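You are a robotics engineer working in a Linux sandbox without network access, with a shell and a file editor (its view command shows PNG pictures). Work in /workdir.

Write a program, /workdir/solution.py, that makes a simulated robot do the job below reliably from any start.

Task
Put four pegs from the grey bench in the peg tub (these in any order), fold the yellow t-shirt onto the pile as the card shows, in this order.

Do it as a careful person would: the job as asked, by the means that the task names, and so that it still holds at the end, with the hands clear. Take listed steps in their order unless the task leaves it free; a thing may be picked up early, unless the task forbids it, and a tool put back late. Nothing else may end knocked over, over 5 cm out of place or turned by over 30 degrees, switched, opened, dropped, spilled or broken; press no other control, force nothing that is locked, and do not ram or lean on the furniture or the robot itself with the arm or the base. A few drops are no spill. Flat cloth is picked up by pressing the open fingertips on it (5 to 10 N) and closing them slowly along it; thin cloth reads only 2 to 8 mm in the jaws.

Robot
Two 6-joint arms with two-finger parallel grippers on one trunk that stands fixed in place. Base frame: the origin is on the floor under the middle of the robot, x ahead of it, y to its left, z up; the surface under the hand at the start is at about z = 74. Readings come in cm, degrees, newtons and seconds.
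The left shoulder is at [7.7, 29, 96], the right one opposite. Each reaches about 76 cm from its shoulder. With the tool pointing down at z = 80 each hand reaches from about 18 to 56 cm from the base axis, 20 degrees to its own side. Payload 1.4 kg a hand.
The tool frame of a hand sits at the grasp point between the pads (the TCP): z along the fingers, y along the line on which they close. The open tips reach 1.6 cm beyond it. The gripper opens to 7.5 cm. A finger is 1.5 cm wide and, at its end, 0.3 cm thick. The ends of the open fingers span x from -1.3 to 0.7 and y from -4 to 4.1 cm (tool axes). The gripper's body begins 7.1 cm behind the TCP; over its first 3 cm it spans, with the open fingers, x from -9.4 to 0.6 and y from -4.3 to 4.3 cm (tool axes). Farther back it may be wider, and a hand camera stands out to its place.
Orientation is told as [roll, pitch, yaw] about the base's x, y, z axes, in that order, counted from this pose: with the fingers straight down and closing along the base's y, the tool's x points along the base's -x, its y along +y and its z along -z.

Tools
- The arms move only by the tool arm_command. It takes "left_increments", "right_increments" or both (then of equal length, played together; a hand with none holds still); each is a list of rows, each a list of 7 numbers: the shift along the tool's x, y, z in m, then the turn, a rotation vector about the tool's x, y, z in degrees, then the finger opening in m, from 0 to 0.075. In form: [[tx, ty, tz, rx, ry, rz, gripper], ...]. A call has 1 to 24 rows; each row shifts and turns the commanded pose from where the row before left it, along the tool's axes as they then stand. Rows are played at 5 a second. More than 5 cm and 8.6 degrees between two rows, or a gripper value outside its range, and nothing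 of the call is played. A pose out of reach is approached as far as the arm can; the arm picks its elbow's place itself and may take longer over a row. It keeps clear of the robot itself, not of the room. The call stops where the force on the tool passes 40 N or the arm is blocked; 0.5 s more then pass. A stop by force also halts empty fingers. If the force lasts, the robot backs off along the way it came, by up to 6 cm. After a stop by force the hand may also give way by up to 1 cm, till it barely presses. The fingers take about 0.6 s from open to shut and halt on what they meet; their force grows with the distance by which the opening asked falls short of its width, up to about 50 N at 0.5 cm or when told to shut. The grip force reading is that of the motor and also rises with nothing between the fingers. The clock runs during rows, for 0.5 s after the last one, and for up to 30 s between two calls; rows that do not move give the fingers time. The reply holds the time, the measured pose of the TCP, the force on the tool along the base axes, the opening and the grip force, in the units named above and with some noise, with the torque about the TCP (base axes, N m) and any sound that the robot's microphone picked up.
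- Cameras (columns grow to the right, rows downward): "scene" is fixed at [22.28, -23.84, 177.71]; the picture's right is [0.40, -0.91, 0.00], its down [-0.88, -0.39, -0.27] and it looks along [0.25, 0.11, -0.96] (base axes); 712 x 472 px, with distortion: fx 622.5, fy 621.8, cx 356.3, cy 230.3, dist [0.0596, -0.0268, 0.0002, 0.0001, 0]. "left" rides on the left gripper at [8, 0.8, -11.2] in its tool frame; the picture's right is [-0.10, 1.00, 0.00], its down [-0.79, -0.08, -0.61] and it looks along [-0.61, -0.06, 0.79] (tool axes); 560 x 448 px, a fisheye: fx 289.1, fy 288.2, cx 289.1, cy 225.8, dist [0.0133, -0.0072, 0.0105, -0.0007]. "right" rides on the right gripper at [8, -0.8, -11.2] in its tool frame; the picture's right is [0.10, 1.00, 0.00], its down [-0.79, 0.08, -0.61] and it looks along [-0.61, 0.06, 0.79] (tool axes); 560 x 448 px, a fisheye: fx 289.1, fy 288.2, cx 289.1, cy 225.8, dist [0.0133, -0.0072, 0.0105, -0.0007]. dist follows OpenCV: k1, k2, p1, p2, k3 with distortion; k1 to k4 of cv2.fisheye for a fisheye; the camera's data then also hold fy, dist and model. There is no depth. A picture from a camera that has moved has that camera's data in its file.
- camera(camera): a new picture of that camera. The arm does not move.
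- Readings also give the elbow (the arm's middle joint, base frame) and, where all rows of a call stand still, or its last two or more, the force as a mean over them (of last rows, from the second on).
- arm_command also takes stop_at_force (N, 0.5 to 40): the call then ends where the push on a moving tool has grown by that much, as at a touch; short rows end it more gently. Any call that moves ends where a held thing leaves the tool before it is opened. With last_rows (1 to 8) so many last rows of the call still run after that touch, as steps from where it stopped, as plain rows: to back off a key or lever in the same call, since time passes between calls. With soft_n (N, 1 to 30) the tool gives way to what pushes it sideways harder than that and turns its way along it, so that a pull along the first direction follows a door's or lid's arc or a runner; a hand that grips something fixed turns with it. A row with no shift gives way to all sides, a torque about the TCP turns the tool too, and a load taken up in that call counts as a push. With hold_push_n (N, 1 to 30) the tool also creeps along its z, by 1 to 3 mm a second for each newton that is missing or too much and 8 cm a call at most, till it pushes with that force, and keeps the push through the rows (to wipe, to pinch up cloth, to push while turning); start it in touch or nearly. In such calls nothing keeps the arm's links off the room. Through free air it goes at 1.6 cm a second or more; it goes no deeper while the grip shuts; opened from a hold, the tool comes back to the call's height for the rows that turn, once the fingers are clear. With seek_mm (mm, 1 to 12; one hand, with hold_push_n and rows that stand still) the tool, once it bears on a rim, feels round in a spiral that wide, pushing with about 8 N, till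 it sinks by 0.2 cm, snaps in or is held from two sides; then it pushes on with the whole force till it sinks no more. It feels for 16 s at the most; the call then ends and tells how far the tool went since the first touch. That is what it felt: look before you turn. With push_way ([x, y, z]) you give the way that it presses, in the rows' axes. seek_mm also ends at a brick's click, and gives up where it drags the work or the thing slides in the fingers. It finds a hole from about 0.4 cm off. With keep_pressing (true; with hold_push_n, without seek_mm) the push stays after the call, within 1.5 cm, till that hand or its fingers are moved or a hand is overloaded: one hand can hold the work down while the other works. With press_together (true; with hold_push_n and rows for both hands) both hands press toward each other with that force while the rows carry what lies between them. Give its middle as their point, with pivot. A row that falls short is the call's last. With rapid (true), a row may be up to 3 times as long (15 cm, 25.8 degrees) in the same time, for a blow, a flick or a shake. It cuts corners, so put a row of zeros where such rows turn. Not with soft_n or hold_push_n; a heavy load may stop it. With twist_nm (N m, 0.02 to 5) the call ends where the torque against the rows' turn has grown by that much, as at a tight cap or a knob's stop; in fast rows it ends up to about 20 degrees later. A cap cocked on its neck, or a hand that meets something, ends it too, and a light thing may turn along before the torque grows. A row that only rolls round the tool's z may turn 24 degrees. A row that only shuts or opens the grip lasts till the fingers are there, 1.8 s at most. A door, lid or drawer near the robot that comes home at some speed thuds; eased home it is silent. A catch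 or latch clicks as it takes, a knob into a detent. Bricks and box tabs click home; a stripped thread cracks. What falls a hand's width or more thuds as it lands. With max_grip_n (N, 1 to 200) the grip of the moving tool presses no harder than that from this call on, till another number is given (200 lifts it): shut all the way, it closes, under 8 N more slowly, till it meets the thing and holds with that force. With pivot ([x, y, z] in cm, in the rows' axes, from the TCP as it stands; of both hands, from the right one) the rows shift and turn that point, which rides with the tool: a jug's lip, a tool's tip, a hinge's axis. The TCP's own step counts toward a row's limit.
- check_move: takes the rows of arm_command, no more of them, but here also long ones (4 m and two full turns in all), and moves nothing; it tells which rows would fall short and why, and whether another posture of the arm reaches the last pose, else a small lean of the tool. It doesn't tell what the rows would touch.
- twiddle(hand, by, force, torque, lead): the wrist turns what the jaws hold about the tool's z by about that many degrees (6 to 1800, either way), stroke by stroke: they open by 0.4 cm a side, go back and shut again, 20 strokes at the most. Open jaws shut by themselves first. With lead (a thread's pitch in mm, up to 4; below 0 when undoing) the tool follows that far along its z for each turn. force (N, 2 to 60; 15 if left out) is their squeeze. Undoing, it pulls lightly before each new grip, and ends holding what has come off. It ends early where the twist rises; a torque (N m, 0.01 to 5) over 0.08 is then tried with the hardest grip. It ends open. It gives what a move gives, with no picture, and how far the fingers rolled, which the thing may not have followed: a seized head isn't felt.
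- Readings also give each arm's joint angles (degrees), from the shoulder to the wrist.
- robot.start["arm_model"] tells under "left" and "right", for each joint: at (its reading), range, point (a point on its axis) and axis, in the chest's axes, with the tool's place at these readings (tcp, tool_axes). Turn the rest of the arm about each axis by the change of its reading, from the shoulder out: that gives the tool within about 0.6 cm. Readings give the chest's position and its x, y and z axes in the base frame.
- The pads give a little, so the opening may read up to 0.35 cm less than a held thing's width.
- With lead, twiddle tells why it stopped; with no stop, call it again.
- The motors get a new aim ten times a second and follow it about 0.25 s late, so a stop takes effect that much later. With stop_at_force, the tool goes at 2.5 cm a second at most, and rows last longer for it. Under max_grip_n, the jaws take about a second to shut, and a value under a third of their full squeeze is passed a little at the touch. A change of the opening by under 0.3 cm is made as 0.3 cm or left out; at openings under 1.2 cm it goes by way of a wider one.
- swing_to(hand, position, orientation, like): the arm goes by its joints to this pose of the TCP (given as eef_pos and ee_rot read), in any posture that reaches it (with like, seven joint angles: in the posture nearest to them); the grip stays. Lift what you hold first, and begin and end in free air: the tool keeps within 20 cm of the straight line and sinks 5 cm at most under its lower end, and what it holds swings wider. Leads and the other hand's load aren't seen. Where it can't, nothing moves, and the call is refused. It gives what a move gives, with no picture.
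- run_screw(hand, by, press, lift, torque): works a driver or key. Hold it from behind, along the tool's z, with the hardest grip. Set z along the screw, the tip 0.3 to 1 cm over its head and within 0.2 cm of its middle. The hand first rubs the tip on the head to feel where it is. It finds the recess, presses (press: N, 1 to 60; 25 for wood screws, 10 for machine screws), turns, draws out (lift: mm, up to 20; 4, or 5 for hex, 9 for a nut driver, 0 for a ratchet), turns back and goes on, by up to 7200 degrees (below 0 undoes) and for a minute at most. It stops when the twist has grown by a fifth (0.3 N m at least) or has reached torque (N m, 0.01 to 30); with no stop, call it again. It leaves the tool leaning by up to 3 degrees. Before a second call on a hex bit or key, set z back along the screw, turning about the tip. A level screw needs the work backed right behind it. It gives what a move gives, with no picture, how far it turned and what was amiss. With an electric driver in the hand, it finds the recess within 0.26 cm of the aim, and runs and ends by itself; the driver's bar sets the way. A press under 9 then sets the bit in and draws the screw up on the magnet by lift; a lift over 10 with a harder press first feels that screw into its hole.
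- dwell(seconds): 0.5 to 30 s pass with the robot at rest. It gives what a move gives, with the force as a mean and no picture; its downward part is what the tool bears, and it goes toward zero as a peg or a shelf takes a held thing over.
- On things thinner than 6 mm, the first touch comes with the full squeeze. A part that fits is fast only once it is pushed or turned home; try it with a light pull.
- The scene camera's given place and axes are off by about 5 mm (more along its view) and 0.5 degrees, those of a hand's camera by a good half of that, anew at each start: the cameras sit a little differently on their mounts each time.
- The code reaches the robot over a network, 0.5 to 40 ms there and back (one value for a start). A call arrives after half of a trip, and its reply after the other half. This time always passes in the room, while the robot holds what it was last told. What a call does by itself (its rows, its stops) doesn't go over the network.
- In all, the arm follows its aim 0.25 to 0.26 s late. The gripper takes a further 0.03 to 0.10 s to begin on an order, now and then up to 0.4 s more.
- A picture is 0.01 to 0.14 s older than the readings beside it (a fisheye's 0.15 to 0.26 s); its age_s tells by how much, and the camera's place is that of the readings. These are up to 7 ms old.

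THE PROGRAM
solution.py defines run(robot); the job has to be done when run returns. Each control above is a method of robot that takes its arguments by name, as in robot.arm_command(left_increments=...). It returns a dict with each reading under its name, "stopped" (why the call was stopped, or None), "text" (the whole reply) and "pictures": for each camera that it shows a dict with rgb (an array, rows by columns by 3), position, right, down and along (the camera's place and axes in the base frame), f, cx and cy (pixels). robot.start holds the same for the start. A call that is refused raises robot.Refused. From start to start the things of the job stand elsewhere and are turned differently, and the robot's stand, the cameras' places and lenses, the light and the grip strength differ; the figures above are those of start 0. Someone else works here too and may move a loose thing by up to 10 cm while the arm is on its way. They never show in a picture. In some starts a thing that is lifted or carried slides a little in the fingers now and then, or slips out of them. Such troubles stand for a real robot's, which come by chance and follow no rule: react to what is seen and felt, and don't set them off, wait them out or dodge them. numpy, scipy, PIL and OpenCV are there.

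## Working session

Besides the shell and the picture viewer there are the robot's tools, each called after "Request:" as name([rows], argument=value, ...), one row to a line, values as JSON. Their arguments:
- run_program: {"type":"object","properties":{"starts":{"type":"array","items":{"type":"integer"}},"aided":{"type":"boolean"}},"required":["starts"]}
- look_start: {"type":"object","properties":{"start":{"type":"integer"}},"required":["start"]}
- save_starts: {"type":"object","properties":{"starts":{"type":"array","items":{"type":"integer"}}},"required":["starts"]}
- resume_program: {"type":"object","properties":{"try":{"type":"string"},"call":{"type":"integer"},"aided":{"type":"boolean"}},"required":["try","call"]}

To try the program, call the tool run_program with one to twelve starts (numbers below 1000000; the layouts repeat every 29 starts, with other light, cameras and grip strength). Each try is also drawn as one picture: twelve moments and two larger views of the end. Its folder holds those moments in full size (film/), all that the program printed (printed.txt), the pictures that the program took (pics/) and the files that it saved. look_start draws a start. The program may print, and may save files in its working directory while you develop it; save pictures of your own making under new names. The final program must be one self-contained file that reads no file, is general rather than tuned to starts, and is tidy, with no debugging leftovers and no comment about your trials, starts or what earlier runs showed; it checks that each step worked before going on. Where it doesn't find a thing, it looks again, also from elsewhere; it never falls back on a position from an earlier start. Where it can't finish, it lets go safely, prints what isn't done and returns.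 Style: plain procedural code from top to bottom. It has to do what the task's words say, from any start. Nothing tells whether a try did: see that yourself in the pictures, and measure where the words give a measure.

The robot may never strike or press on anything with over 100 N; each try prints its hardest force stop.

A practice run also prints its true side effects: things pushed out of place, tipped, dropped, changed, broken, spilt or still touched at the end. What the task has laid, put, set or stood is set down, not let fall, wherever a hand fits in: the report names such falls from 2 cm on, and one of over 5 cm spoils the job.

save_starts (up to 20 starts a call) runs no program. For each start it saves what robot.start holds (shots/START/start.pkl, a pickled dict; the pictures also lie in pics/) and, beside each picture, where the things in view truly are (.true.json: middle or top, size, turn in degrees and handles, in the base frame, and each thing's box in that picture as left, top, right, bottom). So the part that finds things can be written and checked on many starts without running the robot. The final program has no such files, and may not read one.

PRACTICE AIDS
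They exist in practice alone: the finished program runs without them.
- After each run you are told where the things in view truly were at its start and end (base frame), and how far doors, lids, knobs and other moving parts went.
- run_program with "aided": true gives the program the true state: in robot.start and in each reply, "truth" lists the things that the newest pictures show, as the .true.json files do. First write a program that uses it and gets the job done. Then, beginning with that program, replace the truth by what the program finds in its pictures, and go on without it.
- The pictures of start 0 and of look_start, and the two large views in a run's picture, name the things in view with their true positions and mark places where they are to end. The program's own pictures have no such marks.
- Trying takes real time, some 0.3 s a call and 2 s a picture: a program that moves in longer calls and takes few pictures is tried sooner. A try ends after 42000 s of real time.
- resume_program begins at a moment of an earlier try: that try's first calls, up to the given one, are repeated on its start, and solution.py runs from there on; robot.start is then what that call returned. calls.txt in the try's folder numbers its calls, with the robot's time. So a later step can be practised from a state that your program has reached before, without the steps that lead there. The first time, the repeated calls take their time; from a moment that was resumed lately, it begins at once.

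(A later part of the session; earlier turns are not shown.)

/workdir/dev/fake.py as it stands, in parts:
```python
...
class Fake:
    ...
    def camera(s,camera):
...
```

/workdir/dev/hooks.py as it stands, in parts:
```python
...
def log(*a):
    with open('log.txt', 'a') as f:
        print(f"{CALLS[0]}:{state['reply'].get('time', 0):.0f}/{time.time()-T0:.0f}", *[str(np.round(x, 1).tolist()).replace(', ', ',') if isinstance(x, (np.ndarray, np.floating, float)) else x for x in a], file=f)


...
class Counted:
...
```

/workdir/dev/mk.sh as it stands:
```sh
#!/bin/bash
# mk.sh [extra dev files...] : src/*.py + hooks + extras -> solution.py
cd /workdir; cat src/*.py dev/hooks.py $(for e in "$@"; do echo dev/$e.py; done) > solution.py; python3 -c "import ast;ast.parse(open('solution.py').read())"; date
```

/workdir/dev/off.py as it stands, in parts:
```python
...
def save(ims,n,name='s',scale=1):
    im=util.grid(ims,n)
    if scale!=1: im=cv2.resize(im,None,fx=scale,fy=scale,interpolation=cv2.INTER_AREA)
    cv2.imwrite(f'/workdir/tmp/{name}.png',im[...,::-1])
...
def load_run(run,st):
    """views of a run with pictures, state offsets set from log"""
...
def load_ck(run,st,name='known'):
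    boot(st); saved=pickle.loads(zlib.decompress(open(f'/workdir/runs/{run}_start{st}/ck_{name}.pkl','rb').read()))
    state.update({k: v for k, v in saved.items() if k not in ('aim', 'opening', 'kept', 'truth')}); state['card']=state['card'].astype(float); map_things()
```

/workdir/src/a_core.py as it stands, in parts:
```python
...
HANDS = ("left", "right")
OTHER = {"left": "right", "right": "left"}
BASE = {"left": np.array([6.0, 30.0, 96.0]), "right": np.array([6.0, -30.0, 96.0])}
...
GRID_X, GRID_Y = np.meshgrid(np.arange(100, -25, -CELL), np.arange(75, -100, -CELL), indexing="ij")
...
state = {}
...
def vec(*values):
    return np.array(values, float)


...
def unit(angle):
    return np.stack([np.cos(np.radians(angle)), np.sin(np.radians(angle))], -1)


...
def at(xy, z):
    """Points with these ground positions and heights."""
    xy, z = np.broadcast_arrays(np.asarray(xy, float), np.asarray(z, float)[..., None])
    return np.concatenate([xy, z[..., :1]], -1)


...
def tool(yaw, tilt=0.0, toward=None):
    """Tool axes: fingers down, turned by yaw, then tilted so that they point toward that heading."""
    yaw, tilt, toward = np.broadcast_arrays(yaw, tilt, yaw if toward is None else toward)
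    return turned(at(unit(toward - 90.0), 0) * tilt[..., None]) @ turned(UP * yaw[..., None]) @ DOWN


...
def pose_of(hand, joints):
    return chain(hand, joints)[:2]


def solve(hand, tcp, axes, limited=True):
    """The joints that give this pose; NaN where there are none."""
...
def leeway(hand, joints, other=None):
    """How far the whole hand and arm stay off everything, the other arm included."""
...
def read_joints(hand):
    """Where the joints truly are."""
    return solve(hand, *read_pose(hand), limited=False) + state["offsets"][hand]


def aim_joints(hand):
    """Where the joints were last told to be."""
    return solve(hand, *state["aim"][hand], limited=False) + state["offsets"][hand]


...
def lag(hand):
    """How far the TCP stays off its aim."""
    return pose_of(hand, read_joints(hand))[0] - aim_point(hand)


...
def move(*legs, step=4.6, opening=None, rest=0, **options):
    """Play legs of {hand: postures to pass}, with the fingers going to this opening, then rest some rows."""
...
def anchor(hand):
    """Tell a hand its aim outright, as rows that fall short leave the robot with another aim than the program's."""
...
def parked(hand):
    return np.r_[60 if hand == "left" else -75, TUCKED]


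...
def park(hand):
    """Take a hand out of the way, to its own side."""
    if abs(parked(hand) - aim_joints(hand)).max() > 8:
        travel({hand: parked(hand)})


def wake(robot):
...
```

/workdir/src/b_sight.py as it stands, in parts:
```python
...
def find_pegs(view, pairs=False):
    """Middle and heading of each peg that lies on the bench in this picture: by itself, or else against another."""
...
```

View /workdir/runs/036_start176/film.png

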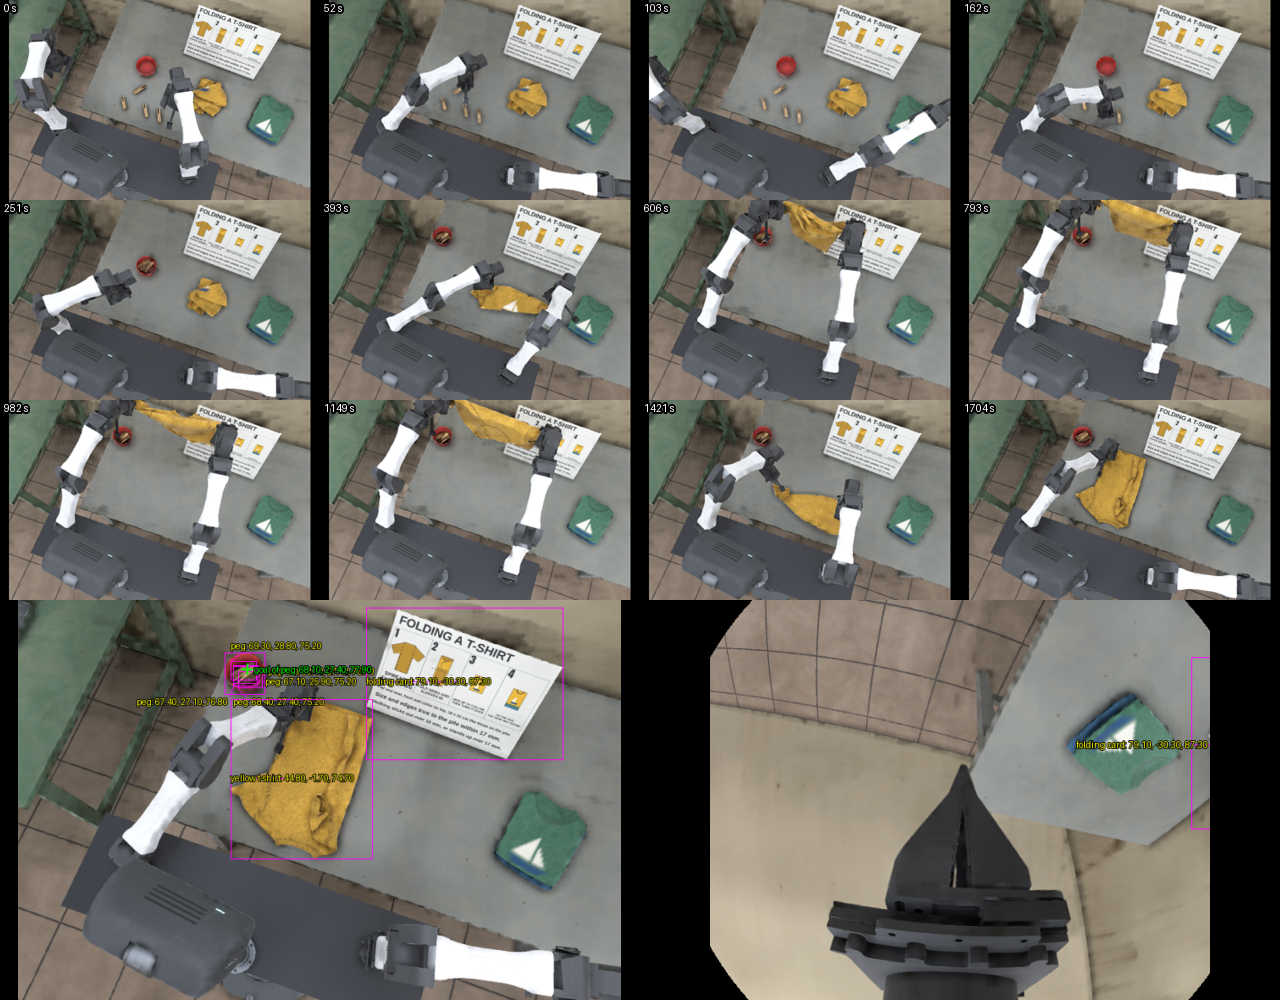

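```bash
cd /workdir; cat > dev/f1.py <<'E'

def run(robot):
    robot = Counted(robot); wake(robot)
    for hand in HANDS:
        park(hand)
    for hand in HANDS:
        b = 60 if hand == "left" else -100
        def J(e, sh): return np.r_[b, sh, e, 153 - sh - e, 90, 0]
        for name, way in (("low", [J(70, 45), J(50, 55), J(40, 60), J(32, 64), J(25, 68)]), ("high", [J(90, -25) - vec(0,0,0,25,0,0), np.r_[b, -10, 60, 81, 90, 0], np.r_[b, -3.4, 46, 81, 90, 0], np.r_[b, 5, 35, 81, 90, 0]])):
            for step in (4.6, 3.2, 1.5):
                for w in (way[:1], way[1:], way[::-1][1:]):
                    try:
                        move({hand: w}, step=step)
                        log(hand, name, step, "ok", aim_joints(hand)[2], vec(*state["reply"][hand + "_wrist_force"]), lag(hand))
                    except Trouble as t:
                        log(hand, name, step, "STOPPED", read_joints(hand), vec(*state["reply"][hand + "_wrist_force"]), lag(hand))
                        anchor(hand)
            for j in way + way[::-1][1:]:
                try:
                    move({hand: [j]}, step=2, rest=2)
                    log(hand, name, "static", j[2], vec(*state["reply"][hand + "_wrist_force"]), lag(hand))
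                except Trouble as t:
                    log(hand, name, "static STOPPED", j[2], read_joints(hand), vec(*state["reply"][hand + "_wrist_force"]), lag(hand))
                    anchor(hand)
        move({hand: [parked(hand)]})
E
dev/mk.sh f1
```

```text
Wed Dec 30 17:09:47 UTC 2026
```

Request:
run_program(starts=[176,2,31,177,179,181,183,184,192,195,196,198], aided=true)

```text
start 176: the program ran to its end; ended at 99 s after 72 calls; force stops 0; side effects: none; picture: runs/037_start176/film.png
truly, at the start (base frame, cm): peg middle [31.3, -7.6, 74.8], turned 25.0 degrees; peg tub middle [55.0, 8.1, 76.3], turned -20.0 degrees; peg middle [31.5, 12.8, 74.8], turned 35.0 degrees; peg middle [31.4, 0.2, 74.8], turned 31.0 degrees; peg middle [41.6, 7.3, 74.8], turned -37.0 degrees; yellow t-shirt middle [50.2, -29.7, 76.2], its own corners (two of the hem, then the upper outer ends) [[46.2, -33.6, 74.3], [50.4, -29.0, 74.2], [55.3, -34.5, 74.1], [42.3, -20.3, 74.2]], the middle of its top edge [53.4, -24.9, 74.2], 22% lying open
truly, at the end (base frame, cm): peg middle [31.3, -7.6, 74.8], turned 25.0 degrees; peg tub middle [55.0, 8.1, 76.3], turned -20.0 degrees; peg middle [31.5, 12.8, 74.8], turned 35.0 degrees; peg middle [31.4, 0.2, 74.8], turned 31.0 degrees; peg middle [41.6, 7.3, 74.8], turned -37.0 degrees; yellow t-shirt middle [50.2, -29.7, 76.2], its own corners (two of the hem, then the upper outer ends) [[46.2, -33.6, 74.3], [50.4, -29.0, 74.2], [55.3, -34.5, 74.1], [42.3, -20.3, 74.2]], the middle of its top edge [53.4, -24.9, 74.2], 22% lying open; folded green t-shirt middle [49.1, -63.8, 77.1], turned -103.0 degrees

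start 2: the program ran to its end; ended at 99 s after 72 calls; force stops 0; side effects: none; picture: runs/037_start2/film.png
truly, at the start (base frame, cm): peg middle [31.3, -7.6, 74.8], turned 25.0 degrees; peg tub middle [55.0, 8.1, 76.3], turned -20.0 degrees; peg middle [31.5, 12.8, 74.8], turned 35.0 degrees; peg middle [31.4, 0.2, 74.8], turned 31.0 degrees; peg middle [41.6, 7.3, 74.8], turned -37.0 degrees; yellow t-shirt middle [50.2, -29.7, 76.2], its own corners (two of the hem, then the upper outer ends) [[46.2, -33.6, 74.3], [50.4, -29.0, 74.2], [55.3, -34.5, 74.1], [42.3, -20.3, 74.2]], the middle of its top edge [53.4, -24.9, 74.2], 22% lying open
truly, at the end (base frame, cm): peg middle [31.3, -7.6, 74.8], turned 25.0 degrees; peg tub middle [55.0, 8.1, 76.3], turned -20.0 degrees; peg middle [31.5, 12.8, 74.8], turned 35.0 degrees; peg middle [31.4, 0.2, 74.8], turned 31.0 degrees; peg middle [41.6, 7.3, 74.8], turned -37.0 degrees; yellow t-shirt middle [50.2, -29.7, 76.2], its own corners (two of the hem, then the upper outer ends) [[46.2, -33.6, 74.3], [50.4, -29.0, 74.2], [55.3, -34.5, 74.1], [42.3, -20.3, 74.2]], the middle of its top edge [53.4, -24.9, 74.2], 22% lying open

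start 31: the program ran to its end; ended at 102 s after 72 calls; force stops 0; side effects: none; picture: runs/037_start31/film.png
truly, at the start (base frame, cm): peg middle [31.3, -7.6, 74.8], turned 25.0 degrees; peg tub middle [55.0, 8.1, 76.3], turned -20.0 degrees; peg middle [31.5, 12.8, 74.8], turned 35.0 degrees; peg middle [31.4, 0.2, 74.8], turned 31.0 degrees; peg middle [41.6, 7.3, 74.8], turned -37.0 degrees; yellow t-shirt middle [50.2, -29.7, 76.2], its own corners (two of the hem, then the upper outer ends) [[46.2, -33.6, 74.3], [50.4, -29.0, 74.2], [55.3, -34.5, 74.1], [42.3, -20.3, 74.2]], the middle of its top edge [53.4, -24.9, 74.2], 22% lying open
truly, at the end (base frame, cm): peg middle [31.3, -7.6, 74.8], turned 25.0 degrees; peg tub middle [55.0, 8.1, 76.3], turned -20.0 degrees; peg middle [31.5, 12.8, 74.8], turned 35.0 degrees; peg middle [31.4, 0.2, 74.8], turned 31.0 degrees; peg middle [41.6, 7.3, 74.8], turned -37.0 degrees; yellow t-shirt middle [50.2, -29.7, 76.2], its own corners (two of the hem, then the upper outer ends) [[46.2, -33.6, 74.3], [50.4, -29.0, 74.2], [55.3, -34.5, 74.1], [42.3, -20.3, 74.2]], the middle of its top edge [53.4, -24.9, 74.2], 22% lying open; folded green t-shirt middle [49.1, -63.8, 77.1], turned -103.0 degrees

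start 177: the program ran to its end; ended at 101 s after 72 calls; force stops 0; side effects: none; picture: runs/037_start177/film.png
truly, at the start (base frame, cm): peg middle [36.1, 33.8, 74.8], turned 179.0 degrees; peg tub middle [60.3, 27.9, 76.3], turned -93.0 degrees; peg middle [38.6, 14.1, 74.8], turned 9.0 degrees; peg middle [37.8, 10.0, 74.8], turned 0.0 degrees; peg middle [53.9, 7.4, 74.8], turned -136.0 degrees; yellow t-shirt middle [48.7, -6.7, 76.2], its own corners (two of the hem, then the upper outer ends) [[43.2, -6.7, 74.3], [49.3, -6.3, 74.2], [49.1, -13.7, 74.1], [49.6, 5.6, 74.2]], the middle of its top edge [54.4, -5.4, 74.2], 22% lying open
truly, at the end (base frame, cm): peg middle [36.1, 33.8, 74.8], turned 179.0 degrees; peg tub middle [60.3, 27.9, 76.3], turned -93.0 degrees; peg middle [38.6, 14.1, 74.8], turned 9.0 degrees; peg middle [37.8, 10.0, 74.8], turned 0.0 degrees; peg middle [53.9, 7.4, 74.8], turned -136.0 degrees; yellow t-shirt middle [48.7, -6.7, 76.2], its own corners (two of the hem, then the upper outer ends) [[43.2, -6.7, 74.3], [49.3, -6.3, 74.2], [49.1, -13.7, 74.1], [49.6, 5.6, 74.2]], the middle of its top edge [54.4, -5.4, 74.2], 22% lying open; folded green t-shirt middle [46.1, -51.1, 77.1], turned -114.0 degrees; folded blue t-shirt middle [45.5, -51.3, 75.0], turned -117.0 degrees

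start 179: the program ran to its end; ended at 101 s after 72 calls; force stops 0; side effects: none; picture: runs/037_start179/film.png
truly, at the start (base frame, cm): peg middle [44.8, 17.2, 74.8], turned -28.0 degrees; peg tub middle [67.0, 2.3, 76.3], turned 35.0 degrees; peg middle [50.0, 2.7, 74.8], turned 16.0 degrees; peg middle [38.4, 0.0, 74.8], turned -18.0 degrees; peg middle [53.2, 9.8, 74.8], turned -45.0 degrees; yellow t-shirt middle [65.0, -27.7, 76.2], its own corners (two of the hem, then the upper outer ends) [[60.9, -31.5, 74.3], [65.2, -27.0, 74.2], [70.0, -32.6, 74.1], [57.2, -18.2, 74.2]], the middle of its top edge [68.2, -22.9, 74.2], 22% lying open
truly, at the end (base frame, cm): peg middle [44.8, 17.2, 74.8], turned -28.0 degrees; peg tub middle [67.0, 2.3, 76.3], turned 35.0 degrees; peg middle [50.0, 2.7, 74.8], turned 16.0 degrees; peg middle [38.4, 0.0, 74.8], turned -18.0 degrees; peg middle [53.2, 9.8, 74.8], turned -45.0 degrees; yellow t-shirt middle [65.0, -27.7, 76.2], its own corners (two of the hem, then the upper outer ends) [[60.9, -31.5, 74.3], [65.2, -27.0, 74.2], [70.0, -32.6, 74.1], [57.2, -18.2, 74.2]], the middle of its top edge [68.2, -22.9, 74.2], 22% lying open; folded green t-shirt middle [49.6, -58.7, 77.1], turned -105.0 degrees

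start 181: the program ran to its end; ended at 101 s after 72 calls; force stops 0; side effects: none; picture: runs/037_start181/film.png
truly, at the start (base frame, cm): peg middle [22.8, 22.7, 74.8], turned -19.0 degrees; peg tub middle [44.8, 29.1, 76.3], turned 68.0 degrees; peg middle [25.2, 32.9, 74.8], turned -24.0 degrees; peg middle [36.8, 10.8, 74.8], turned -26.0 degrees; peg middle [34.8, 3.7, 74.8], turned -36.0 degrees; yellow t-shirt middle [43.6, -10.4, 76.2], its own corners (two of the hem, then the upper outer ends) [[39.9, -14.5, 74.3], [43.7, -9.7, 74.2], [49.0, -14.7, 74.1], [34.9, -1.6, 74.2]], the middle of its top edge [46.4, -5.3, 74.2], 22% lying open; folded green t-shirt middle [34.1, -40.8, 77.1], turned -90.0 degrees; folded blue t-shirt middle [33.9, -41.7, 75.0], turned -93.0 degrees
truly, at the end (base frame, cm): peg middle [22.8, 22.7, 74.8], turned -19.0 degrees; peg tub middle [44.8, 29.1, 76.3], turned 68.0 degrees; peg middle [25.2, 32.9, 74.8], turned -24.0 degrees; peg middle [36.8, 10.8, 74.8], turned -26.0 degrees; peg middle [34.8, 3.7, 74.8], turned -36.0 degrees; yellow t-shirt middle [43.6, -10.4, 76.2], its own corners (two of the hem, then the upper outer ends) [[39.9, -14.5, 74.3], [43.7, -9.7, 74.2], [49.0, -14.7, 74.1], [34.9, -1.6, 74.2]], the middle of its top edge [46.4, -5.3, 74.2], 22% lying open; folded green t-shirt middle [34.1, -40.8, 77.1], turned -90.0 degrees; folded blue t-shirt middle [33.9, -41.7, 75.0], turned -93.0 degrees

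start 183: the program ran to its end; ended at 101 s after 72 calls; force stops 0; side effects: none; picture: runs/037_start183/film.png
truly, at the start (base frame, cm): peg middle [40.2, -1.7, 74.8], turned 25.0 degrees; peg tub middle [34.9, -12.8, 76.3], turned 95.0 degrees; peg middle [41.0, 19.5, 74.8], turned 12.0 degrees; peg middle [30.9, -0.5, 74.8], turned 15.0 degrees; peg middle [52.1, 11.6, 74.8], turned -124.0 degrees; yellow t-shirt middle [44.8, -33.7, 76.2], its own corners (two of the hem, then the upper outer ends) [[41.0, -37.7, 74.3], [45.0, -33.0, 74.2], [50.2, -38.2, 74.1], [36.5, -24.6, 74.2]], the middle of its top edge [47.8, -28.7, 74.2], 22% lying open; folded green t-shirt middle [45.1, -58.1, 77.1], turned -93.0 degrees; folded blue t-shirt middle [45.0, -59.2, 75.0], turned -96.0 degrees
truly, at the end (base frame, cm): peg middle [40.2, -1.7, 74.8], turned 25.0 degrees; peg tub middle [34.9, -12.8, 76.3], turned 95.0 degrees; peg middle [41.0, 19.5, 74.8], turned 12.0 degrees; peg middle [30.9, -0.5, 74.8], turned 15.0 degrees; peg middle [52.1, 11.6, 74.8], turned -124.0 degrees; yellow t-shirt middle [44.8, -33.7, 76.2], its own corners (two of the hem, then the upper outer ends) [[41.0, -37.7, 74.3], [45.0, -33.0, 74.2], [50.2, -38.2, 74.1], [36.5, -24.6, 74.2]], the middle of its top edge [47.8, -28.7, 74.2], 22% lying open; folded green t-shirt middle [45.1, -58.1, 77.1], turned -93.0 degrees; folded blue t-shirt middle [45.0, -59.2, 75.0], turned -96.0 degrees

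start 184: the program ran to its end; ended at 100 s after 72 calls; force stops 0; side effects: none; picture: runs/037_start184/film.png
truly, at the start (base frame, cm): peg middle [30.8, 7.2, 74.8], turned 9.0 degrees; peg tub middle [38.5, 17.3, 76.3], turned -110.0 degrees; peg middle [36.6, -6.5, 74.8], turned 145.0 degrees; peg middle [43.9, 3.1, 74.8], turned 51.0 degrees; peg middle [22.6, 19.2, 74.8], turned 5.0 degrees; yellow t-shirt middle [44.4, -28.5, 76.2], its own corners (two of the hem, then the upper outer ends) [[38.9, -29.8, 74.3], [44.9, -28.1, 74.2], [46.3, -35.3, 74.1], [42.4, -16.4, 74.2]], the middle of its top edge [49.6, -26.1, 74.2], 22% lying open; folding card middle [68.9, -14.3, 87.3], turned -90.0 degrees
truly, at the end (base frame, cm): peg middle [30.8, 7.2, 74.8], turned 9.0 degrees; peg tub middle [38.5, 17.3, 76.3], turned -110.0 degrees; peg middle [36.6, -6.5, 74.8], turned 145.0 degrees; peg middle [43.9, 3.1, 74.8], turned 51.0 degrees; peg middle [22.6, 19.2, 74.8], turned 5.0 degrees; yellow t-shirt middle [44.4, -28.5, 76.2], its own corners (two of the hem, then the upper outer ends) [[38.9, -29.8, 74.3], [44.9, -28.1, 74.2], [46.3, -35.3, 74.1], [42.4, -16.4, 74.2]], the middle of its top edge [49.6, -26.1, 74.2], 22% lying open

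start 192: the program ran to its end; ended at 101 s after 72 calls; force stops 0; side effects: none; picture: runs/037_start192/film.png
truly, at the start (base frame, cm): peg middle [42.9, 23.0, 74.8], turned 4.0 degrees; peg tub middle [58.9, 18.7, 76.3], turned 109.0 degrees; peg middle [38.2, 18.9, 74.8], turned -6.0 degrees; peg middle [37.5, 1.0, 74.8], turned 8.0 degrees; peg middle [47.2, 31.4, 74.8], turned 4.0 degrees; yellow t-shirt middle [56.8, -9.5, 76.2], its own corners (two of the hem, then the upper outer ends) [[52.8, -13.4, 74.3], [57.0, -8.8, 74.2], [62.0, -14.3, 74.1], [48.8, -0.1, 74.2]], the middle of its top edge [60.0, -4.7, 74.2], 22% lying open
truly, at the end (base frame, cm): peg middle [42.9, 23.0, 74.8], turned 4.0 degrees; peg tub middle [58.9, 18.7, 76.3], turned 109.0 degrees; peg middle [38.2, 18.9, 74.8], turned -6.0 degrees; peg middle [37.5, 1.0, 74.8], turned 8.0 degrees; peg middle [47.2, 31.4, 74.8], turned 4.0 degrees; yellow t-shirt middle [56.8, -9.5, 76.2], its own corners (two of the hem, then the upper outer ends) [[52.8, -13.4, 74.3], [57.0, -8.8, 74.2], [62.0, -14.3, 74.1], [48.8, -0.1, 74.2]], the middle of its top edge [60.0, -4.7, 74.2], 22% lying open

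start 195: the program ran to its end; ended at 99 s after 72 calls; force stops 0; side effects: none; picture: runs/037_start195/film.png
truly, at the start (base frame, cm): peg middle [58.8, -15.4, 74.8], turned -164.0 degrees; peg tub middle [44.4, 2.7, 76.3], turned 82.0 degrees; peg middle [38.1, -22.1, 74.8], turned 5.0 degrees; peg middle [27.6, 4.1, 74.8], turned -19.0 degrees; peg middle [27.5, -7.2, 74.8], turned 10.0 degrees; yellow t-shirt middle [42.8, -39.3, 76.2], its own corners (two of the hem, then the upper outer ends) [[38.4, -42.6, 74.3], [43.1, -38.6, 74.2], [47.4, -44.6, 74.1], [36.0, -29.0, 74.2]], the middle of its top edge [46.5, -34.8, 74.2], 22% lying open
truly, at the end (base frame, cm): peg middle [58.8, -15.4, 74.8], turned -164.0 degrees; peg tub middle [44.4, 2.7, 76.3], turned 82.0 degrees; peg middle [38.1, -22.1, 74.8], turned 5.0 degrees; peg middle [27.6, 4.1, 74.8], turned -19.0 degrees; peg middle [27.5, -7.2, 74.8], turned 10.0 degrees; yellow t-shirt middle [42.8, -39.3, 76.2], its own corners (two of the hem, then the upper outer ends) [[38.4, -42.6, 74.3], [43.1, -38.6, 74.2], [47.4, -44.6, 74.1], [36.0, -29.0, 74.2]], the middle of its top edge [46.5, -34.8, 74.2], 22% lying open; folded green t-shirt middle [43.8, -75.4, 77.1], turned -119.0 degrees

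start 196: the program ran to its end; ended at 102 s after 72 calls; force stops 0; side effects: none; picture: runs/037_start196/film.png
truly, at the start (base frame, cm): peg middle [29.8, 10.2, 74.8], turned 20.0 degrees; peg tub middle [41.9, 1.4, 76.3], turned -87.0 degrees; peg middle [28.7, -8.1, 74.8], turned 25.0 degrees; peg middle [38.9, 20.0, 74.8], turned -39.0 degrees; peg middle [51.6, 5.5, 74.8], turned -77.0 degrees; yellow t-shirt middle [54.6, -29.5, 76.2], its own corners (two of the hem, then the upper outer ends) [[49.4, -31.6, 74.3], [55.0, -29.0, 74.2], [57.5, -35.9, 74.1], [50.9, -17.8, 74.2]], the middle of its top edge [59.4, -26.3, 74.2], 22% lying open
truly, at the end (base frame, cm): peg middle [29.8, 10.2, 74.8], turned 20.0 degrees; peg tub middle [41.9, 1.4, 76.3], turned -87.0 degrees; peg middle [28.7, -8.1, 74.8], turned 25.0 degrees; peg middle [38.9, 20.0, 74.8], turned -39.0 degrees; peg middle [51.6, 5.5, 74.8], turned -77.0 degrees; yellow t-shirt middle [54.6, -29.5, 76.2], its own corners (two of the hem, then the upper outer ends) [[49.4, -31.6, 74.3], [55.0, -29.0, 74.2], [57.5, -35.9, 74.1], [50.9, -17.8, 74.2]], the middle of its top edge [59.4, -26.3, 74.2], 22% lying open; folded green t-shirt middle [41.8, -66.1, 77.1], turned -58.0 degrees; folded blue t-shirt middle [42.0, -67.2, 75.0], turned -61.0 degrees

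start 198: the program ran to its end; ended at 101 s after 72 calls; force stops 0; side effects: none; picture: runs/037_start198/film.png
truly, at the start (base frame, cm): peg middle [44.4, 16.3, 74.8], turned -101.0 degrees; peg tub middle [56.3, 18.5, 76.3], turned -30.0 degrees; peg middle [40.5, 26.1, 74.8], turned -2.0 degrees; peg middle [42.6, 7.0, 74.8], turned -13.0 degrees; peg middle [37.3, 13.4, 74.8], turned -8.0 degrees; yellow t-shirt middle [56.8, -26.3, 76.2], its own corners (two of the hem, then the upper outer ends) [[52.1, -29.3, 74.3], [57.1, -25.7, 74.2], [60.9, -32.0, 74.1], [50.9, -15.5, 74.2]], the middle of its top edge [60.9, -22.2, 74.2], 22% lying open
truly, at the end (base frame, cm): peg middle [44.4, 16.3, 74.8], turned -101.0 degrees; peg tub middle [56.3, 18.5, 76.3], turned -30.0 degrees; peg middle [40.5, 26.1, 74.8], turned -2.0 degrees; peg middle [42.6, 7.0, 74.8], turned -13.0 degrees; peg middle [37.3, 13.4, 74.8], turned -8.0 degrees; yellow t-shirt middle [56.8, -26.3, 76.2], its own corners (two of the hem, then the upper outer ends) [[52.1, -29.3, 74.3], [57.1, -25.7, 74.2], [60.9, -32.0, 74.1], [50.9, -15.5, 74.2]], the middle of its top edge [60.9, -22.2, 74.2], 22% lying open
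```

```bash
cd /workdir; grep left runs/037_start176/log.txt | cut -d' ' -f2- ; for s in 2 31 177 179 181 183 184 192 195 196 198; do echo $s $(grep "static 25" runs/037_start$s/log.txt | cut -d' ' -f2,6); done
```

```text
left low 4.6 ok 70.0 [-5.1,-9.5,-0.5] [-0.2,0.1,0.3]
left low 4.6 ok 25.0 [-4.1,-6.1,1.2] [0.1,0.4,0.4]
left low 4.6 ok 70.0 [4.1,9.4,-1.2] [-0.3,-0.1,-0.3]
left low 3.2 ok 70.0 [4.4,8.2,0.2] [-0.3,-0.1,-0.2]
left low 3.2 ok 25.0 [-4.3,-7.2,0.2] [0.1,0.3,0.5]
left low 3.2 ok 70.0 [3.9,7.8,-1.0] [-0.2,-0.2,-0.3]
left low 1.5 ok 70.0 [2.8,8.0,0.6] [-0.1,-0.2,-0.1]
left low 1.5 ok 25.0 [-4.7,-7.6,-0.7] [0.3,0.3,0.4]
left low 1.5 ok 70.0 [5.3,7.8,-0.5] [-0.2,-0.2,-0.4]
left low static 70 [5.0,8.5,-0.4] [-0.1,-0.1,-0.3]
left low static 50 [-4.7,-8.6,-2.0] [0.1,0.1,0.1]
left low static 40 [-5.8,-10.2,-1.7] [0.1,0.1,0.0]
left low static 32 [-6.4,-8.8,-1.1] [0.1,0.1,0.1]
left low static 25 [-4.9,-9.7,1.0] [0.0,0.1,0.1]
left low static 32 [6.0,8.6,0.9] [-0.0,-0.1,-0.1]
left low static 40 [6.4,9.7,0.8] [-0.1,-0.0,-0.2]
left low static 50 [5.3,9.2,0.0] [-0.1,-0.2,-0.3]
left low static 70 [3.4,7.7,0.3] [-0.2,-0.3,-0.3]
left high 4.6 ok 90.0 [0.1,1.5,3.0] [0.1,0.3,-0.1]
left high 4.6 ok 35.0 [0.0,-3.0,-5.8] [-0.1,-0.1,-0.1]
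left high 4.6 ok 90.0 [-0.9,2.8,3.4] [0.0,0.1,0.1]
left high 3.2 ok 90.0 [0.4,2.2,4.7] [0.0,0.1,0.0]
left high 3.2 ok 35.0 [-0.7,-2.9,-5.3] [-0.0,0.0,0.2]
left high 3.2 ok 90.0 [0.1,2.4,4.6] [0.1,-0.3,-0.1]
left high 1.5 ok 90.0 [-0.7,2.4,2.1] [0.1,-0.3,-0.1]
left high 1.5 ok 35.0 [-0.3,-4.2,-7.0] [0.1,0.0,0.1]
left high 1.5 ok 90.0 [-0.1,1.4,5.6] [0.1,-0.1,-0.1]
left high static 90.0 [-0.7,2.8,4.2] [0.1,-0.1,-0.1]
left high static 60 [-0.4,-2.2,-5.1] [0.1,0.1,-0.1]
left high static 46.0 [0.0,-0.7,-5.5] [0.1,-0.1,-0.1]
left high static 35 [-0.7,-2.9,-5.6] [-0.1,-0.1,-0.2]
left high static 46.0 [0.3,2.3,5.4] [0.1,-0.0,-0.1]
left high static 60 [-0.7,-0.7,-3.3] [-0.1,-0.0,0.0]
left high static 90.0 [-0.9,2.6,2.6] [-0.0,-0.0,-0.1]
2 left [-4.8,-8.1,-0.3] right [-0.8,-0.2,1.3]
31 left [-5.0,-9.8,-1.3] right [1.9,8.6,-0.3]
177 left [-4.8,-7.2,-0.8] right [1.1,8.2,-1.3]
179 left [-3.3,-6.2,-0.1] right [-0.1,0.5,1.6]
181 left [-4.1,-6.6,-1.2] right [1.3,9.6,-0.8]
183 left [-0.5,0.3,2.9] right [2.2,9.9,-1.3]
184 left [-3.6,-7.4,-0.9] right [0.6,8.7,-0.1]
192 left [-4.8,-7.9,-0.7] right [1.3,9.8,-2.0]
195 left [6.0,11.0,-0.6] right [0.6,4.4,0.2]
196 left [-0.1,0.1,0.5] right [1.3,6.8,0.0]
198 left [-3.8,-9.2,-0.5] right [2.3,8.7,-0.3]
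```

```bash
cd /workdir; grep -c "STOP stopped" runs/03[0456]_start*/log.txt | grep -v ":0"; grep -h "STOP stopped" runs/03[04]_start*/log.txt | cut -c1-100,170-300 | head -40; grep -n "STOP stopped" runs/036_start1{77,79,81,83,84,92,95,96,98}/log.txt runs/036_start202/log.txt | cut -c1-130,200-330; grep "spread at" runs/036_start176/log.txt; sed -n 88,100p runs/036_start176/log.txt | cut -c1-200
```

```text
runs/030_start116/log.txt:1
runs/030_start118/log.txt:8
runs/030_start121/log.txt:2
runs/030_start130/log.txt:1
runs/030_start144/log.txt:2
runs/034_start145/log.txt:1
runs/034_start157/log.txt:1
runs/036_start176/log.txt:11
runs/036_start184/log.txt:1
runs/036_start196/log.txt:1
runs/036_start198/log.txt:1
521:810/4043 STOP stopped in row 5 (left hand): the arm was blocked (arm near the other arm); the co
125:188/278 STOP stopped in row 1 (left hand): the held thing left the tool; the commanded pose is n
209:301/397 STOP stopped in row 1 (left hand): the held thing left the tool; the commanded pose is n
465:692/2559 STOP stopped in row 11 (left hand): the arm was blocked; the commanded pose is now the 
466:694/2575 STOP stopped in row 2 (left hand): the arm was blocked; the commanded pose is now the m
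476:717/2732 STOP stopped in row 5 (left hand): the force on the tool passed its limit at 40 N (the ured one []
511:777/2950 STOP stopped in row 3 (left hand): the force on the tool passed its limit at 40 N (the ured one []
595:908/3566 STOP stopped in row 2 (right hand): the force on the tool passed its limit at 52 N (thesured one []
621:951/3632 STOP stopped in row 4 (right hand): the force on the tool passed its limit at 42 N (thesured one []
616:1034/4356 STOP stopped in row 4 (right hand): the force on the tool passed its limit at 40 N (thasured one []
678:1153/4956 STOP stopped in row 13 (left hand): the force on the tool passed its limit at 52 N (thasured one []
651:1072/4046 STOP stopped in row 4 (right hand): the force on the tool passed its limit at 40 N (thasured one []
999:1563/6932 STOP stopped in row 9 (right hand): the force on the tool passed its limit at 49 N (thasured one []
1000:1564/6941 STOP stopped in row 5 (right hand): the force on the tool passed its limit at 41 N (teasured one []
443:684/3208 STOP stopped in row 5 (right hand): the held thing left the tool; the commanded pose is
151:211/300 STOP stopped in row 2 (left hand): the force on the tool passed its limit at 40 N (the rred one [] [-19.8,36.2,137.3,-41.4,92.7,2.5]
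runs/036_start184/log.txt:158:556:858/3330 STOP stopped in row 4 (right hand): the force on the tool passed its limit at 40 N (thesured one [] [-15.7,58.2,63.5,58.3,90.0,-5.7]
runs/036_start196/log.txt:140:539:878/3136 STOP stopped in row 11 (right hand): the force on the tool passed its limit at 40 N (thasured one [] [-27.5,33.8,131.5,-28.9,106.4,16.5]
runs/036_start198/log.txt:308:995:1619/6728 STOP stopped in row 15 (left hand): the held thing left the tool; the commanded pose i.9,131.9,12.7,45.8,-76.5]
206:284/386 spread at [66.0,-0.8] 180.0 1.7999999523162842
389:606/2399 span 30.2 -0.1
390:606/2413 span 33.2 0.1
391:608/2425 span 36.2 0.1
392:608/2438 span 39.2 0.6
393:609/2453 span 42.2 1.7
394:610/2468 span 45.2 2.5
394:610/2468 taut 42.2 False
394:610/2469 lay two 42.2 [26.0,-0.5] 0.0 39.0 -11.7
415:647/2612 seen 8 area 656 0.5 78.4
415:647/2612 hem 2.299999952316284
415:647/2612 face up False 192.2 True
421:656/2619 shifts [0.0,0.0,0.0] [0.0,-0.2,0.0]
423:658/2628 press [-0.1,0.0,0.2,0.5,4.2] [-0.1,0.1,0.3,0.6,2.2]
```

```bash
cd /workdir; cat dev/hooks2.py; cat dev/z1.py | head -40; cat > tmp/q.py <<'E'
import sys; sys.path.insert(0,'dev')
from off import *
V=load_run('036',174)
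late=[v for v in V if v['ncall']>215 and v['ncall']<255]
ims=[]
state['shirt']=np.zeros(GRID_X.shape,bool)
for v in late:
    print(v['hand'],v['ncall'],[np.round(p[0],1) for p in find_pegs(v)],[t['centre'] for t in v['truth'] if t['name']=='peg'])
    ims.append(cv2.resize(v['rgb'],None,fx=.6,fy=.6))
save(ims,4)
E
python3 tmp/q.py
```

```text
def restore(robot, path):
    robot = Counted(robot)
    robot.start = dict(robot.start, pictures=pickle.load(open('/workdir/shots/0/start.pkl', 'rb'))['pictures'])
    wake(robot)
    saved = pickle.loads(zlib.decompress(open(path, 'rb').read()))
    state.update({k: v for k, v in saved.items() if k not in ('aim', 'opening', 'kept', 'truth')}); state['card'] = state['card'].astype(float); state['heap'] = 0
    map_things()
    row = lambda h: [[0, 0, -0.01, 0, 0, 0, round(state['opening'][h] / 100, 4) * (width(h) > 1.2)]] * 2
    state['reply'] = state['robot'].arm_command(left_increments=row('left'), right_increments=row('right'), stop_at_force=0.5)
    log('resync', state['reply']['stopped'])
    state['aim'] = {hand: read_pose(hand) for hand in HANDS}
    state['opening'] = {h: min(width(h), 7.5) * (width(h) > 1.2) for h in HANDS}
    log('lag', lag('left'), lag('right'))


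def keep_views():
    state['robot'].camera(camera='scene')
    state['robot'].camera(camera='right')


def side_view(hand, target, far=22, height=81):
    """a low picture of a place, for my own eyes"""
    park(OTHER[hand])
    facing = bearing(hand, target)
    for tilt in (100, 90, 80, 70, 60):
        for z in (height, height + 3, height + 6):
            axes = tool(facing + 180, tilt, facing)
            for ax in (tool(facing + 90, tilt, facing), tool(facing - 90, tilt, facing), tool(facing, tilt - 20)):
                joints = solve(hand, at(target - far * unit(facing), z), ax)
                if leeway(hand, joints) > 0.5:
                    travel({hand: joints}, opening=0, rest=2); snapshot(hand); log('side view', tilt, z, joints); return
    log('no side view')


def run(robot):
    restore(robot, '/workdir/runs/030_start124/ck_flat.pkl')
    try:
        see_shirt()
        hem, collar = middle_line(*state["spread"], {1: BREADTH / 2, -1: BREADTH / 2})
        hem, collar = fold_sides(hem, collar)
        checkpoint("sides")
        fold_hem(hem, collar)
        see_shirt(BENCH + 1.2)
        fold, collar, breadth = find_fold(hem + ends(hem, collar, np.zeros(1))[0] * unit(collar), collar)
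        log("packet", fold, collar, breadth, edges(fold, collar, np.arange(1, 24, 3.0)), ends(fold, collar, np.arange(-8, 9, 4.0)))
        checkpoint("hem")
        fetch_pile(fold, collar)
        checkpoint("docked")
        off = put_on_pile(fold, collar)
        checkpoint("pile")
        for _ in range(3):
            stations = np.arange(-10, 11.0)
            e = edges(state["pile"][:2], state["pile"][2], stations); log('stack edges', e[:, ::2])
            out = abs(e - np.mean(e[:, 2:8])) * (e != 0)
            k, i = np.unravel_index(out.argmax(), out.shape)
            if out.max() < 9.7: break
            tuck_in(2 * k - 1, stations[out[k] > out.max() - 0.8].mean(), abs(e[k, i]))
            log('off', see_stack() - state["pile"])
    except Exception:
        log(traceback.format_exc())
left 217 [] [[60.3, 8.0, 75.2], [59.6, 6.0, 75.2], [60.3, 7.8, 76.8], [36.9, 17.5, 74.8]]
right 221 [array([37.9, 17.7])] [[60.3, 8.0, 75.2], [59.6, 6.0, 75.2], [60.3, 7.8, 76.8], [36.9, 17.5, 74.8]]
right 224 [] [[60.3, 8.0, 75.2], [59.6, 6.0, 75.2], [60.3, 7.8, 76.8], [36.9, 17.5, 74.8]]
left 228 [] [[60.3, 8.0, 75.2], [59.6, 6.0, 75.2], [60.3, 7.8, 76.8], [36.9, 17.5, 74.8]]
left 231 [] [[60.3, 8.0, 75.2], [59.6, 6.0, 75.2], [60.3, 7.8, 76.8], [36.9, 17.5, 74.8]]
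left 234 [] [[60.3, 8.0, 75.2], [59.6, 6.0, 75.2], [60.3, 7.8, 76.8], [36.9, 17.5, 74.8]]
left 237 [] [[60.3, 8.0, 75.2], [59.6, 6.0, 75.2], [60.3, 7.8, 76.8], [36.9, 17.5, 74.8]]
left 240 [] [[60.3, 8.0, 75.2], [59.6, 6.0, 75.2], [60.3, 7.8, 76.8], [36.9, 17.5, 74.8]]
right 244 [array([38. , 17.7])] [[60.3, 8.0, 75.2], [59.6, 6.0, 75.2], [60.3, 7.8, 76.8], [36.9, 17.5, 74.8]]
right 247 [] [[60.3, 8.0, 75.2], [59.6, 6.0, 75.2], [60.3, 7.8, 76.8], [36.9, 17.5, 74.8]]
right 250 [] [[60.3, 8.0, 75.2], [59.6, 6.0, 75.2], [60.3, 7.8, 76.8], [36.9, 17.5, 74.8]]
left 254 [] [[60.3, 8.0, 75.2], [59.6, 6.0, 75.2], [60.3, 7.8, 76.8], [36.9, 17.5, 74.8]]
```

View /workdir/tmp/s.png

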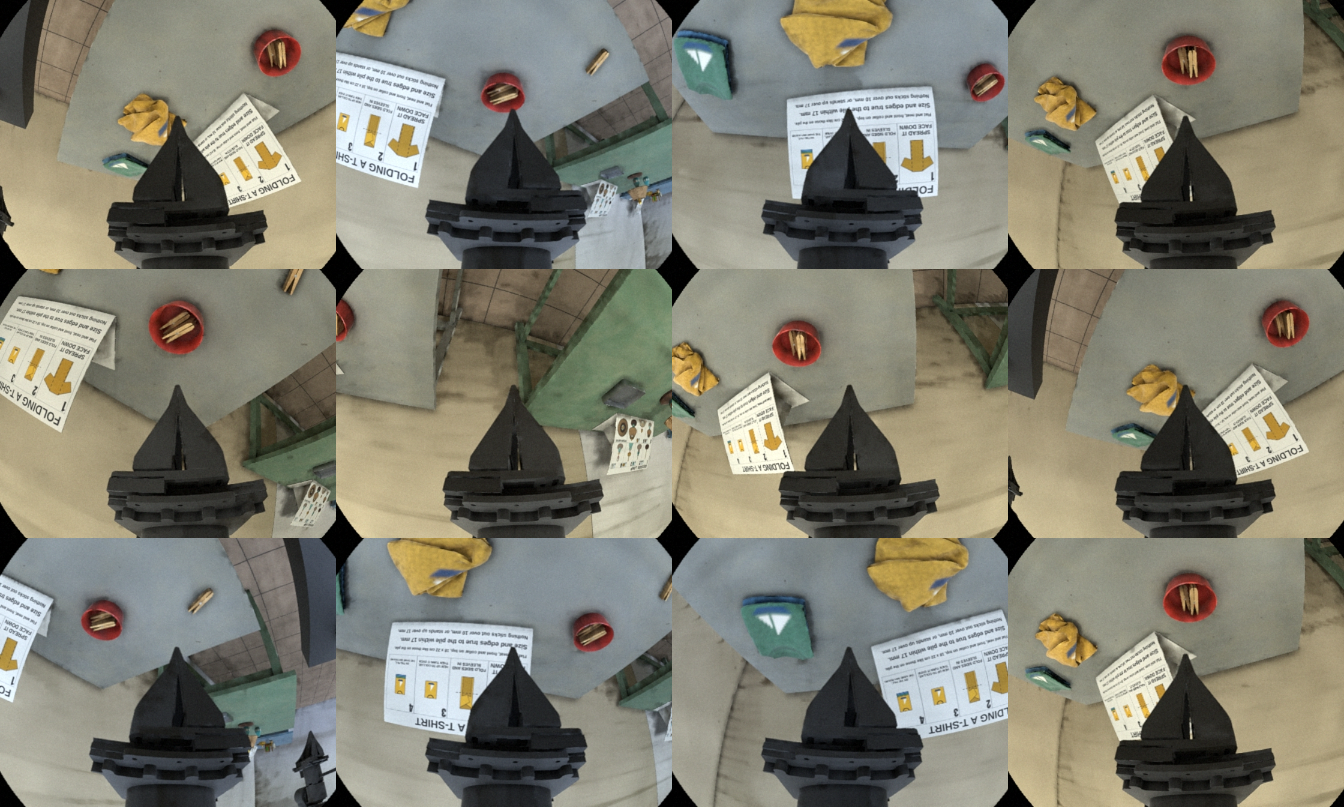

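```bash
cd /workdir; cat > tmp/q.py <<'E'
import sys; sys.path.insert(0,'dev')
from off import *
np.set_printoptions(precision=1,suppress=True,linewidth=200)
V=load_run('036',174)
for v in V:
    if v['ncall']<45 or 215<v['ncall']<295: print(v['hand'],v['ncall'],v['motors'],pose_of(v['hand'],v['motors'])[0], len(find_pegs(v)))
load_ck('036',174)
for hand,fs in (('left',(25,-10,-45)),('right',(50,15,-20))):
  for facing in fs:
    for far, z, tilt in ((25, 103, 6), (46, 101, 20)):
        j=solve(hand, at(BASE[hand][:2] + far * unit(facing), z), tool(facing, tilt))
        print(hand,facing,far,j,leeway(hand,j,parked(OTHER[hand])))
E
python3 tmp/q.py
```

```text
right 4 [-49.7   0.4  92.1  81.7  90.5   0.7] [ 22.  -49.1 103. ] 0
right 7 [-50.3  37.5  47.1  75.9  90.2  -0.7] [ 35.1 -65.3 101.1] 0
right 10 [-5.1  0.9 91.6 81.3 89.7 -0.4] [ 31.2 -32.2 103. ] 3
right 13 [-4.8 37.3 47.3 75.7 90.   0. ] [ 51.6 -33.8 101.2] 0
right 16 [39.9  0.5 92.  81.1 89.7 -0.7] [ 25.3 -13.8 102.9] 2
right 19 [39.8 38.  47.  75.5 89.8  0.1] [ 41.3  -0.5 100.8] 2
left 23 [ 5.1  0.3 91.9 81.7 90.5  0.4] [ 30.9  32.1 103.1] 4
left 26 [ 5.1 37.3 47.6 75.1 90.1  0.1] [ 51.7  34.1 101.1] 0
left 29 [-39.9   0.3  92.3  81.1  90.3   0.5] [ 25.2  13.9 102.9] 3
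left 32 [-39.6  37.6  46.8  75.8  90.1  -0.1] [ 41.3   0.7 101.2] 0
left 35 [-38.6  23.5  70.8  80.3  89.8  -0.8] [ 33.5   8.  100. ] 4
left 38 [-28.4  30.4  83.9  65.6  89.9 -60.5] [37.6  8.5 90.2] 3
left 41 [-31.4   0.1 100.2  64.7  91.4 -44.2] [ 30.1  11.2 100. ] 4
left 44 [-41.5 -39.  107.9  80.8  88.5  -3.6] [ 16.9  20.6 108. ] 4
left 217 [-46.5  38.2  45.8  77.8  89.7   2.4] [ 37.4  -2.7 101. ] 0
right 221 [34.2 37.1 48.2 78.6 89.  -0.8] [ 42.5  -5.  100.8] 1
right 224 [-0.9 36.5 49.2 77.9 89.9 -0.6] [ 50.2 -30.7 100.8] 0
left 228 [-24.1  33.7  56.9  66.6  89.3   1.6] [48.5 11.3 99.9] 0
left 231 [-18.8  47.9  32.9  80.8  90.8 -53.2] [ 51.9  10.4 100. ] 0
left 234 [23.5 37.7 47.1 77.3 89.6  1.8] [ 47.3  48.2 100.9] 0
left 237 [-11.4  37.4  47.3  77.3  89.8   2.5] [ 50.2  21.3 101. ] 0
left 240 [-46.5  37.4  47.5  77.2  89.8   2.4] [ 37.2  -2.5 100.9] 0
right 244 [49.1 37.  48.2 78.4 89.3 -0.9] [ 34.9   3.6 100.8] 1
right 247 [14.3 36.7 49.3 78.  89.9 -0.5] [ 48.8 -19.1 100.5] 0
right 250 [-21.   37.3  48.   78.5  89.7  -0.6] [ 47.4 -45.8 100.7] 0
left 254 [-24.2  33.5  56.8  66.6  89.5   1.3] [ 48.4  11.2 100. ] 0
left 257 [-18.9  48.   32.7  81.1  91.  -53.3] [51.9 10.3 99.9] 0
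left 260 [23.7 37.4 48.5 76.4 89.7  2.1] [ 47.2  48.4 100.5] 0
left 263 [-11.6  37.5  47.   77.2  89.7   2.2] [ 50.3  21.2 101.1] 0
left 266 [-46.6  37.2  47.6  77.   89.9   2.5] [ 37.2  -2.6 101. ] 0
right 270 [33.9 36.9 48.5 78.6 89.2 -1. ] [ 42.6  -5.2 100.8] 1
right 273 [-0.8 37.4 47.4 79.  89.9 -0.5] [ 50.3 -30.7 100.9] 0
left 278 [-24.4  34.5  55.7  67.   89.2   1.2] [48.7 11.  99.9] 0
left 281 [-18.8  47.2  34.3  80.2  90.8 -53.2] [51.8 10.4 99.9] 0
left 284 [23.6 37.8 46.9 77.3 89.8  2.1] [ 47.3  48.3 100.9] 0
left 287 [-11.2  36.7  48.8  76.5  90.2   2.7] [ 50.1  21.4 100.8] 0
left 290 [-46.9  37.4  47.4  77.   89.6   2.1] [ 37.1  -2.8 101. ] 0
right 294 [49.3 37.6 47.5 78.6 89.5 -0.8] [ 34.9   3.8 100.7] 1
left 25 25 [nan nan nan nan nan nan] -99.0
left 25 46 [25.  37.6 47.3 75.1 90.   0. ] 24.39999999999999
left -10 25 [nan nan nan nan nan nan] -99.0
left -10 46 [-10.   37.6  47.3  75.1  90.   -0. ] 24.39999999999999
left -45 25 [nan nan nan nan nan nan] -99.0
left -45 46 [-45.   37.6  47.3  75.1  90.    0. ] 24.168544797390762
right 50 25 [nan nan nan nan nan nan] -99.0
right 50 46 [50.  37.6 47.3 75.1 90.  -0. ] 21.52492269509279
right 15 25 [nan nan nan nan nan nan] -99.0
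right 15 46 [15.  37.6 47.3 75.1 90.   0. ] 24.400000000000006
right -20 25 [nan nan nan nan nan nan] -99.0
right -20 46 [-20.   37.6  47.3  75.1  90.   -0. ] 18.400000000000006
```

```bash
cd /workdir; cat > dev/f2.py <<'E'

def run(robot):
    state['reply'] = robot.start
    log({k: v for k, v in robot.start.items() if k not in ('pictures', 'text', 'truth')})
    for c in ('scene', 'left', 'right'):
        r = robot.camera(camera=c)
    log(r.get('truth'))
    log({k: v for k, v in r.items() if k not in ('pictures', 'text', 'truth')})
E
dev/mk.sh f2
```

```text
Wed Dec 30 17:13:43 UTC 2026
```

Request:
resume_program(try="036_start176", call=433, aided=true)

```text
start 176: the program ran to its end; ended at 679 s after 3 calls; force stops 2, the hardest at 55 N; side effects: wash tee is still touched; picture: runs/038_start176/film.png
truly, at the start (base frame, cm): peg middle [31.3, -7.6, 74.8], turned 25.0 degrees; peg tub middle [55.0, 8.1, 76.3], turned -20.0 degrees; peg middle [31.5, 12.8, 74.8], turned 35.0 degrees; peg middle [31.4, 0.2, 74.8], turned 31.0 degrees; peg middle [41.6, 7.3, 74.8], turned -37.0 degrees; yellow t-shirt middle [50.2, -29.7, 76.2], its own corners (two of the hem, then the upper outer ends) [[46.2, -33.6, 74.3], [50.4, -29.0, 74.2], [55.3, -34.5, 74.1], [42.3, -20.3, 74.2]], the middle of its top edge [53.4, -24.9, 74.2], 22% lying open
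truly, at the end (base frame, cm): peg tub middle [68.1, 27.4, 76.3], turned -27.0 degrees; peg middle [69.3, 28.8, 75.2], turned -39.0 degrees; peg middle [67.4, 27.1, 76.8], turned 150.0 degrees; yellow t-shirt middle [40.4, -4.2, 74.7], its own corners (two of the hem, then the upper outer ends) [[63.4, -16.0, 77.9], [56.8, 10.7, 74.3], [28.9, 16.1, 74.6], [34.0, -18.0, 74.1]], the middle of its top edge [21.0, -6.9, 74.2], 85% lying open; folding card middle [79.1, -30.3, 87.3], turned -94.0 degrees
```

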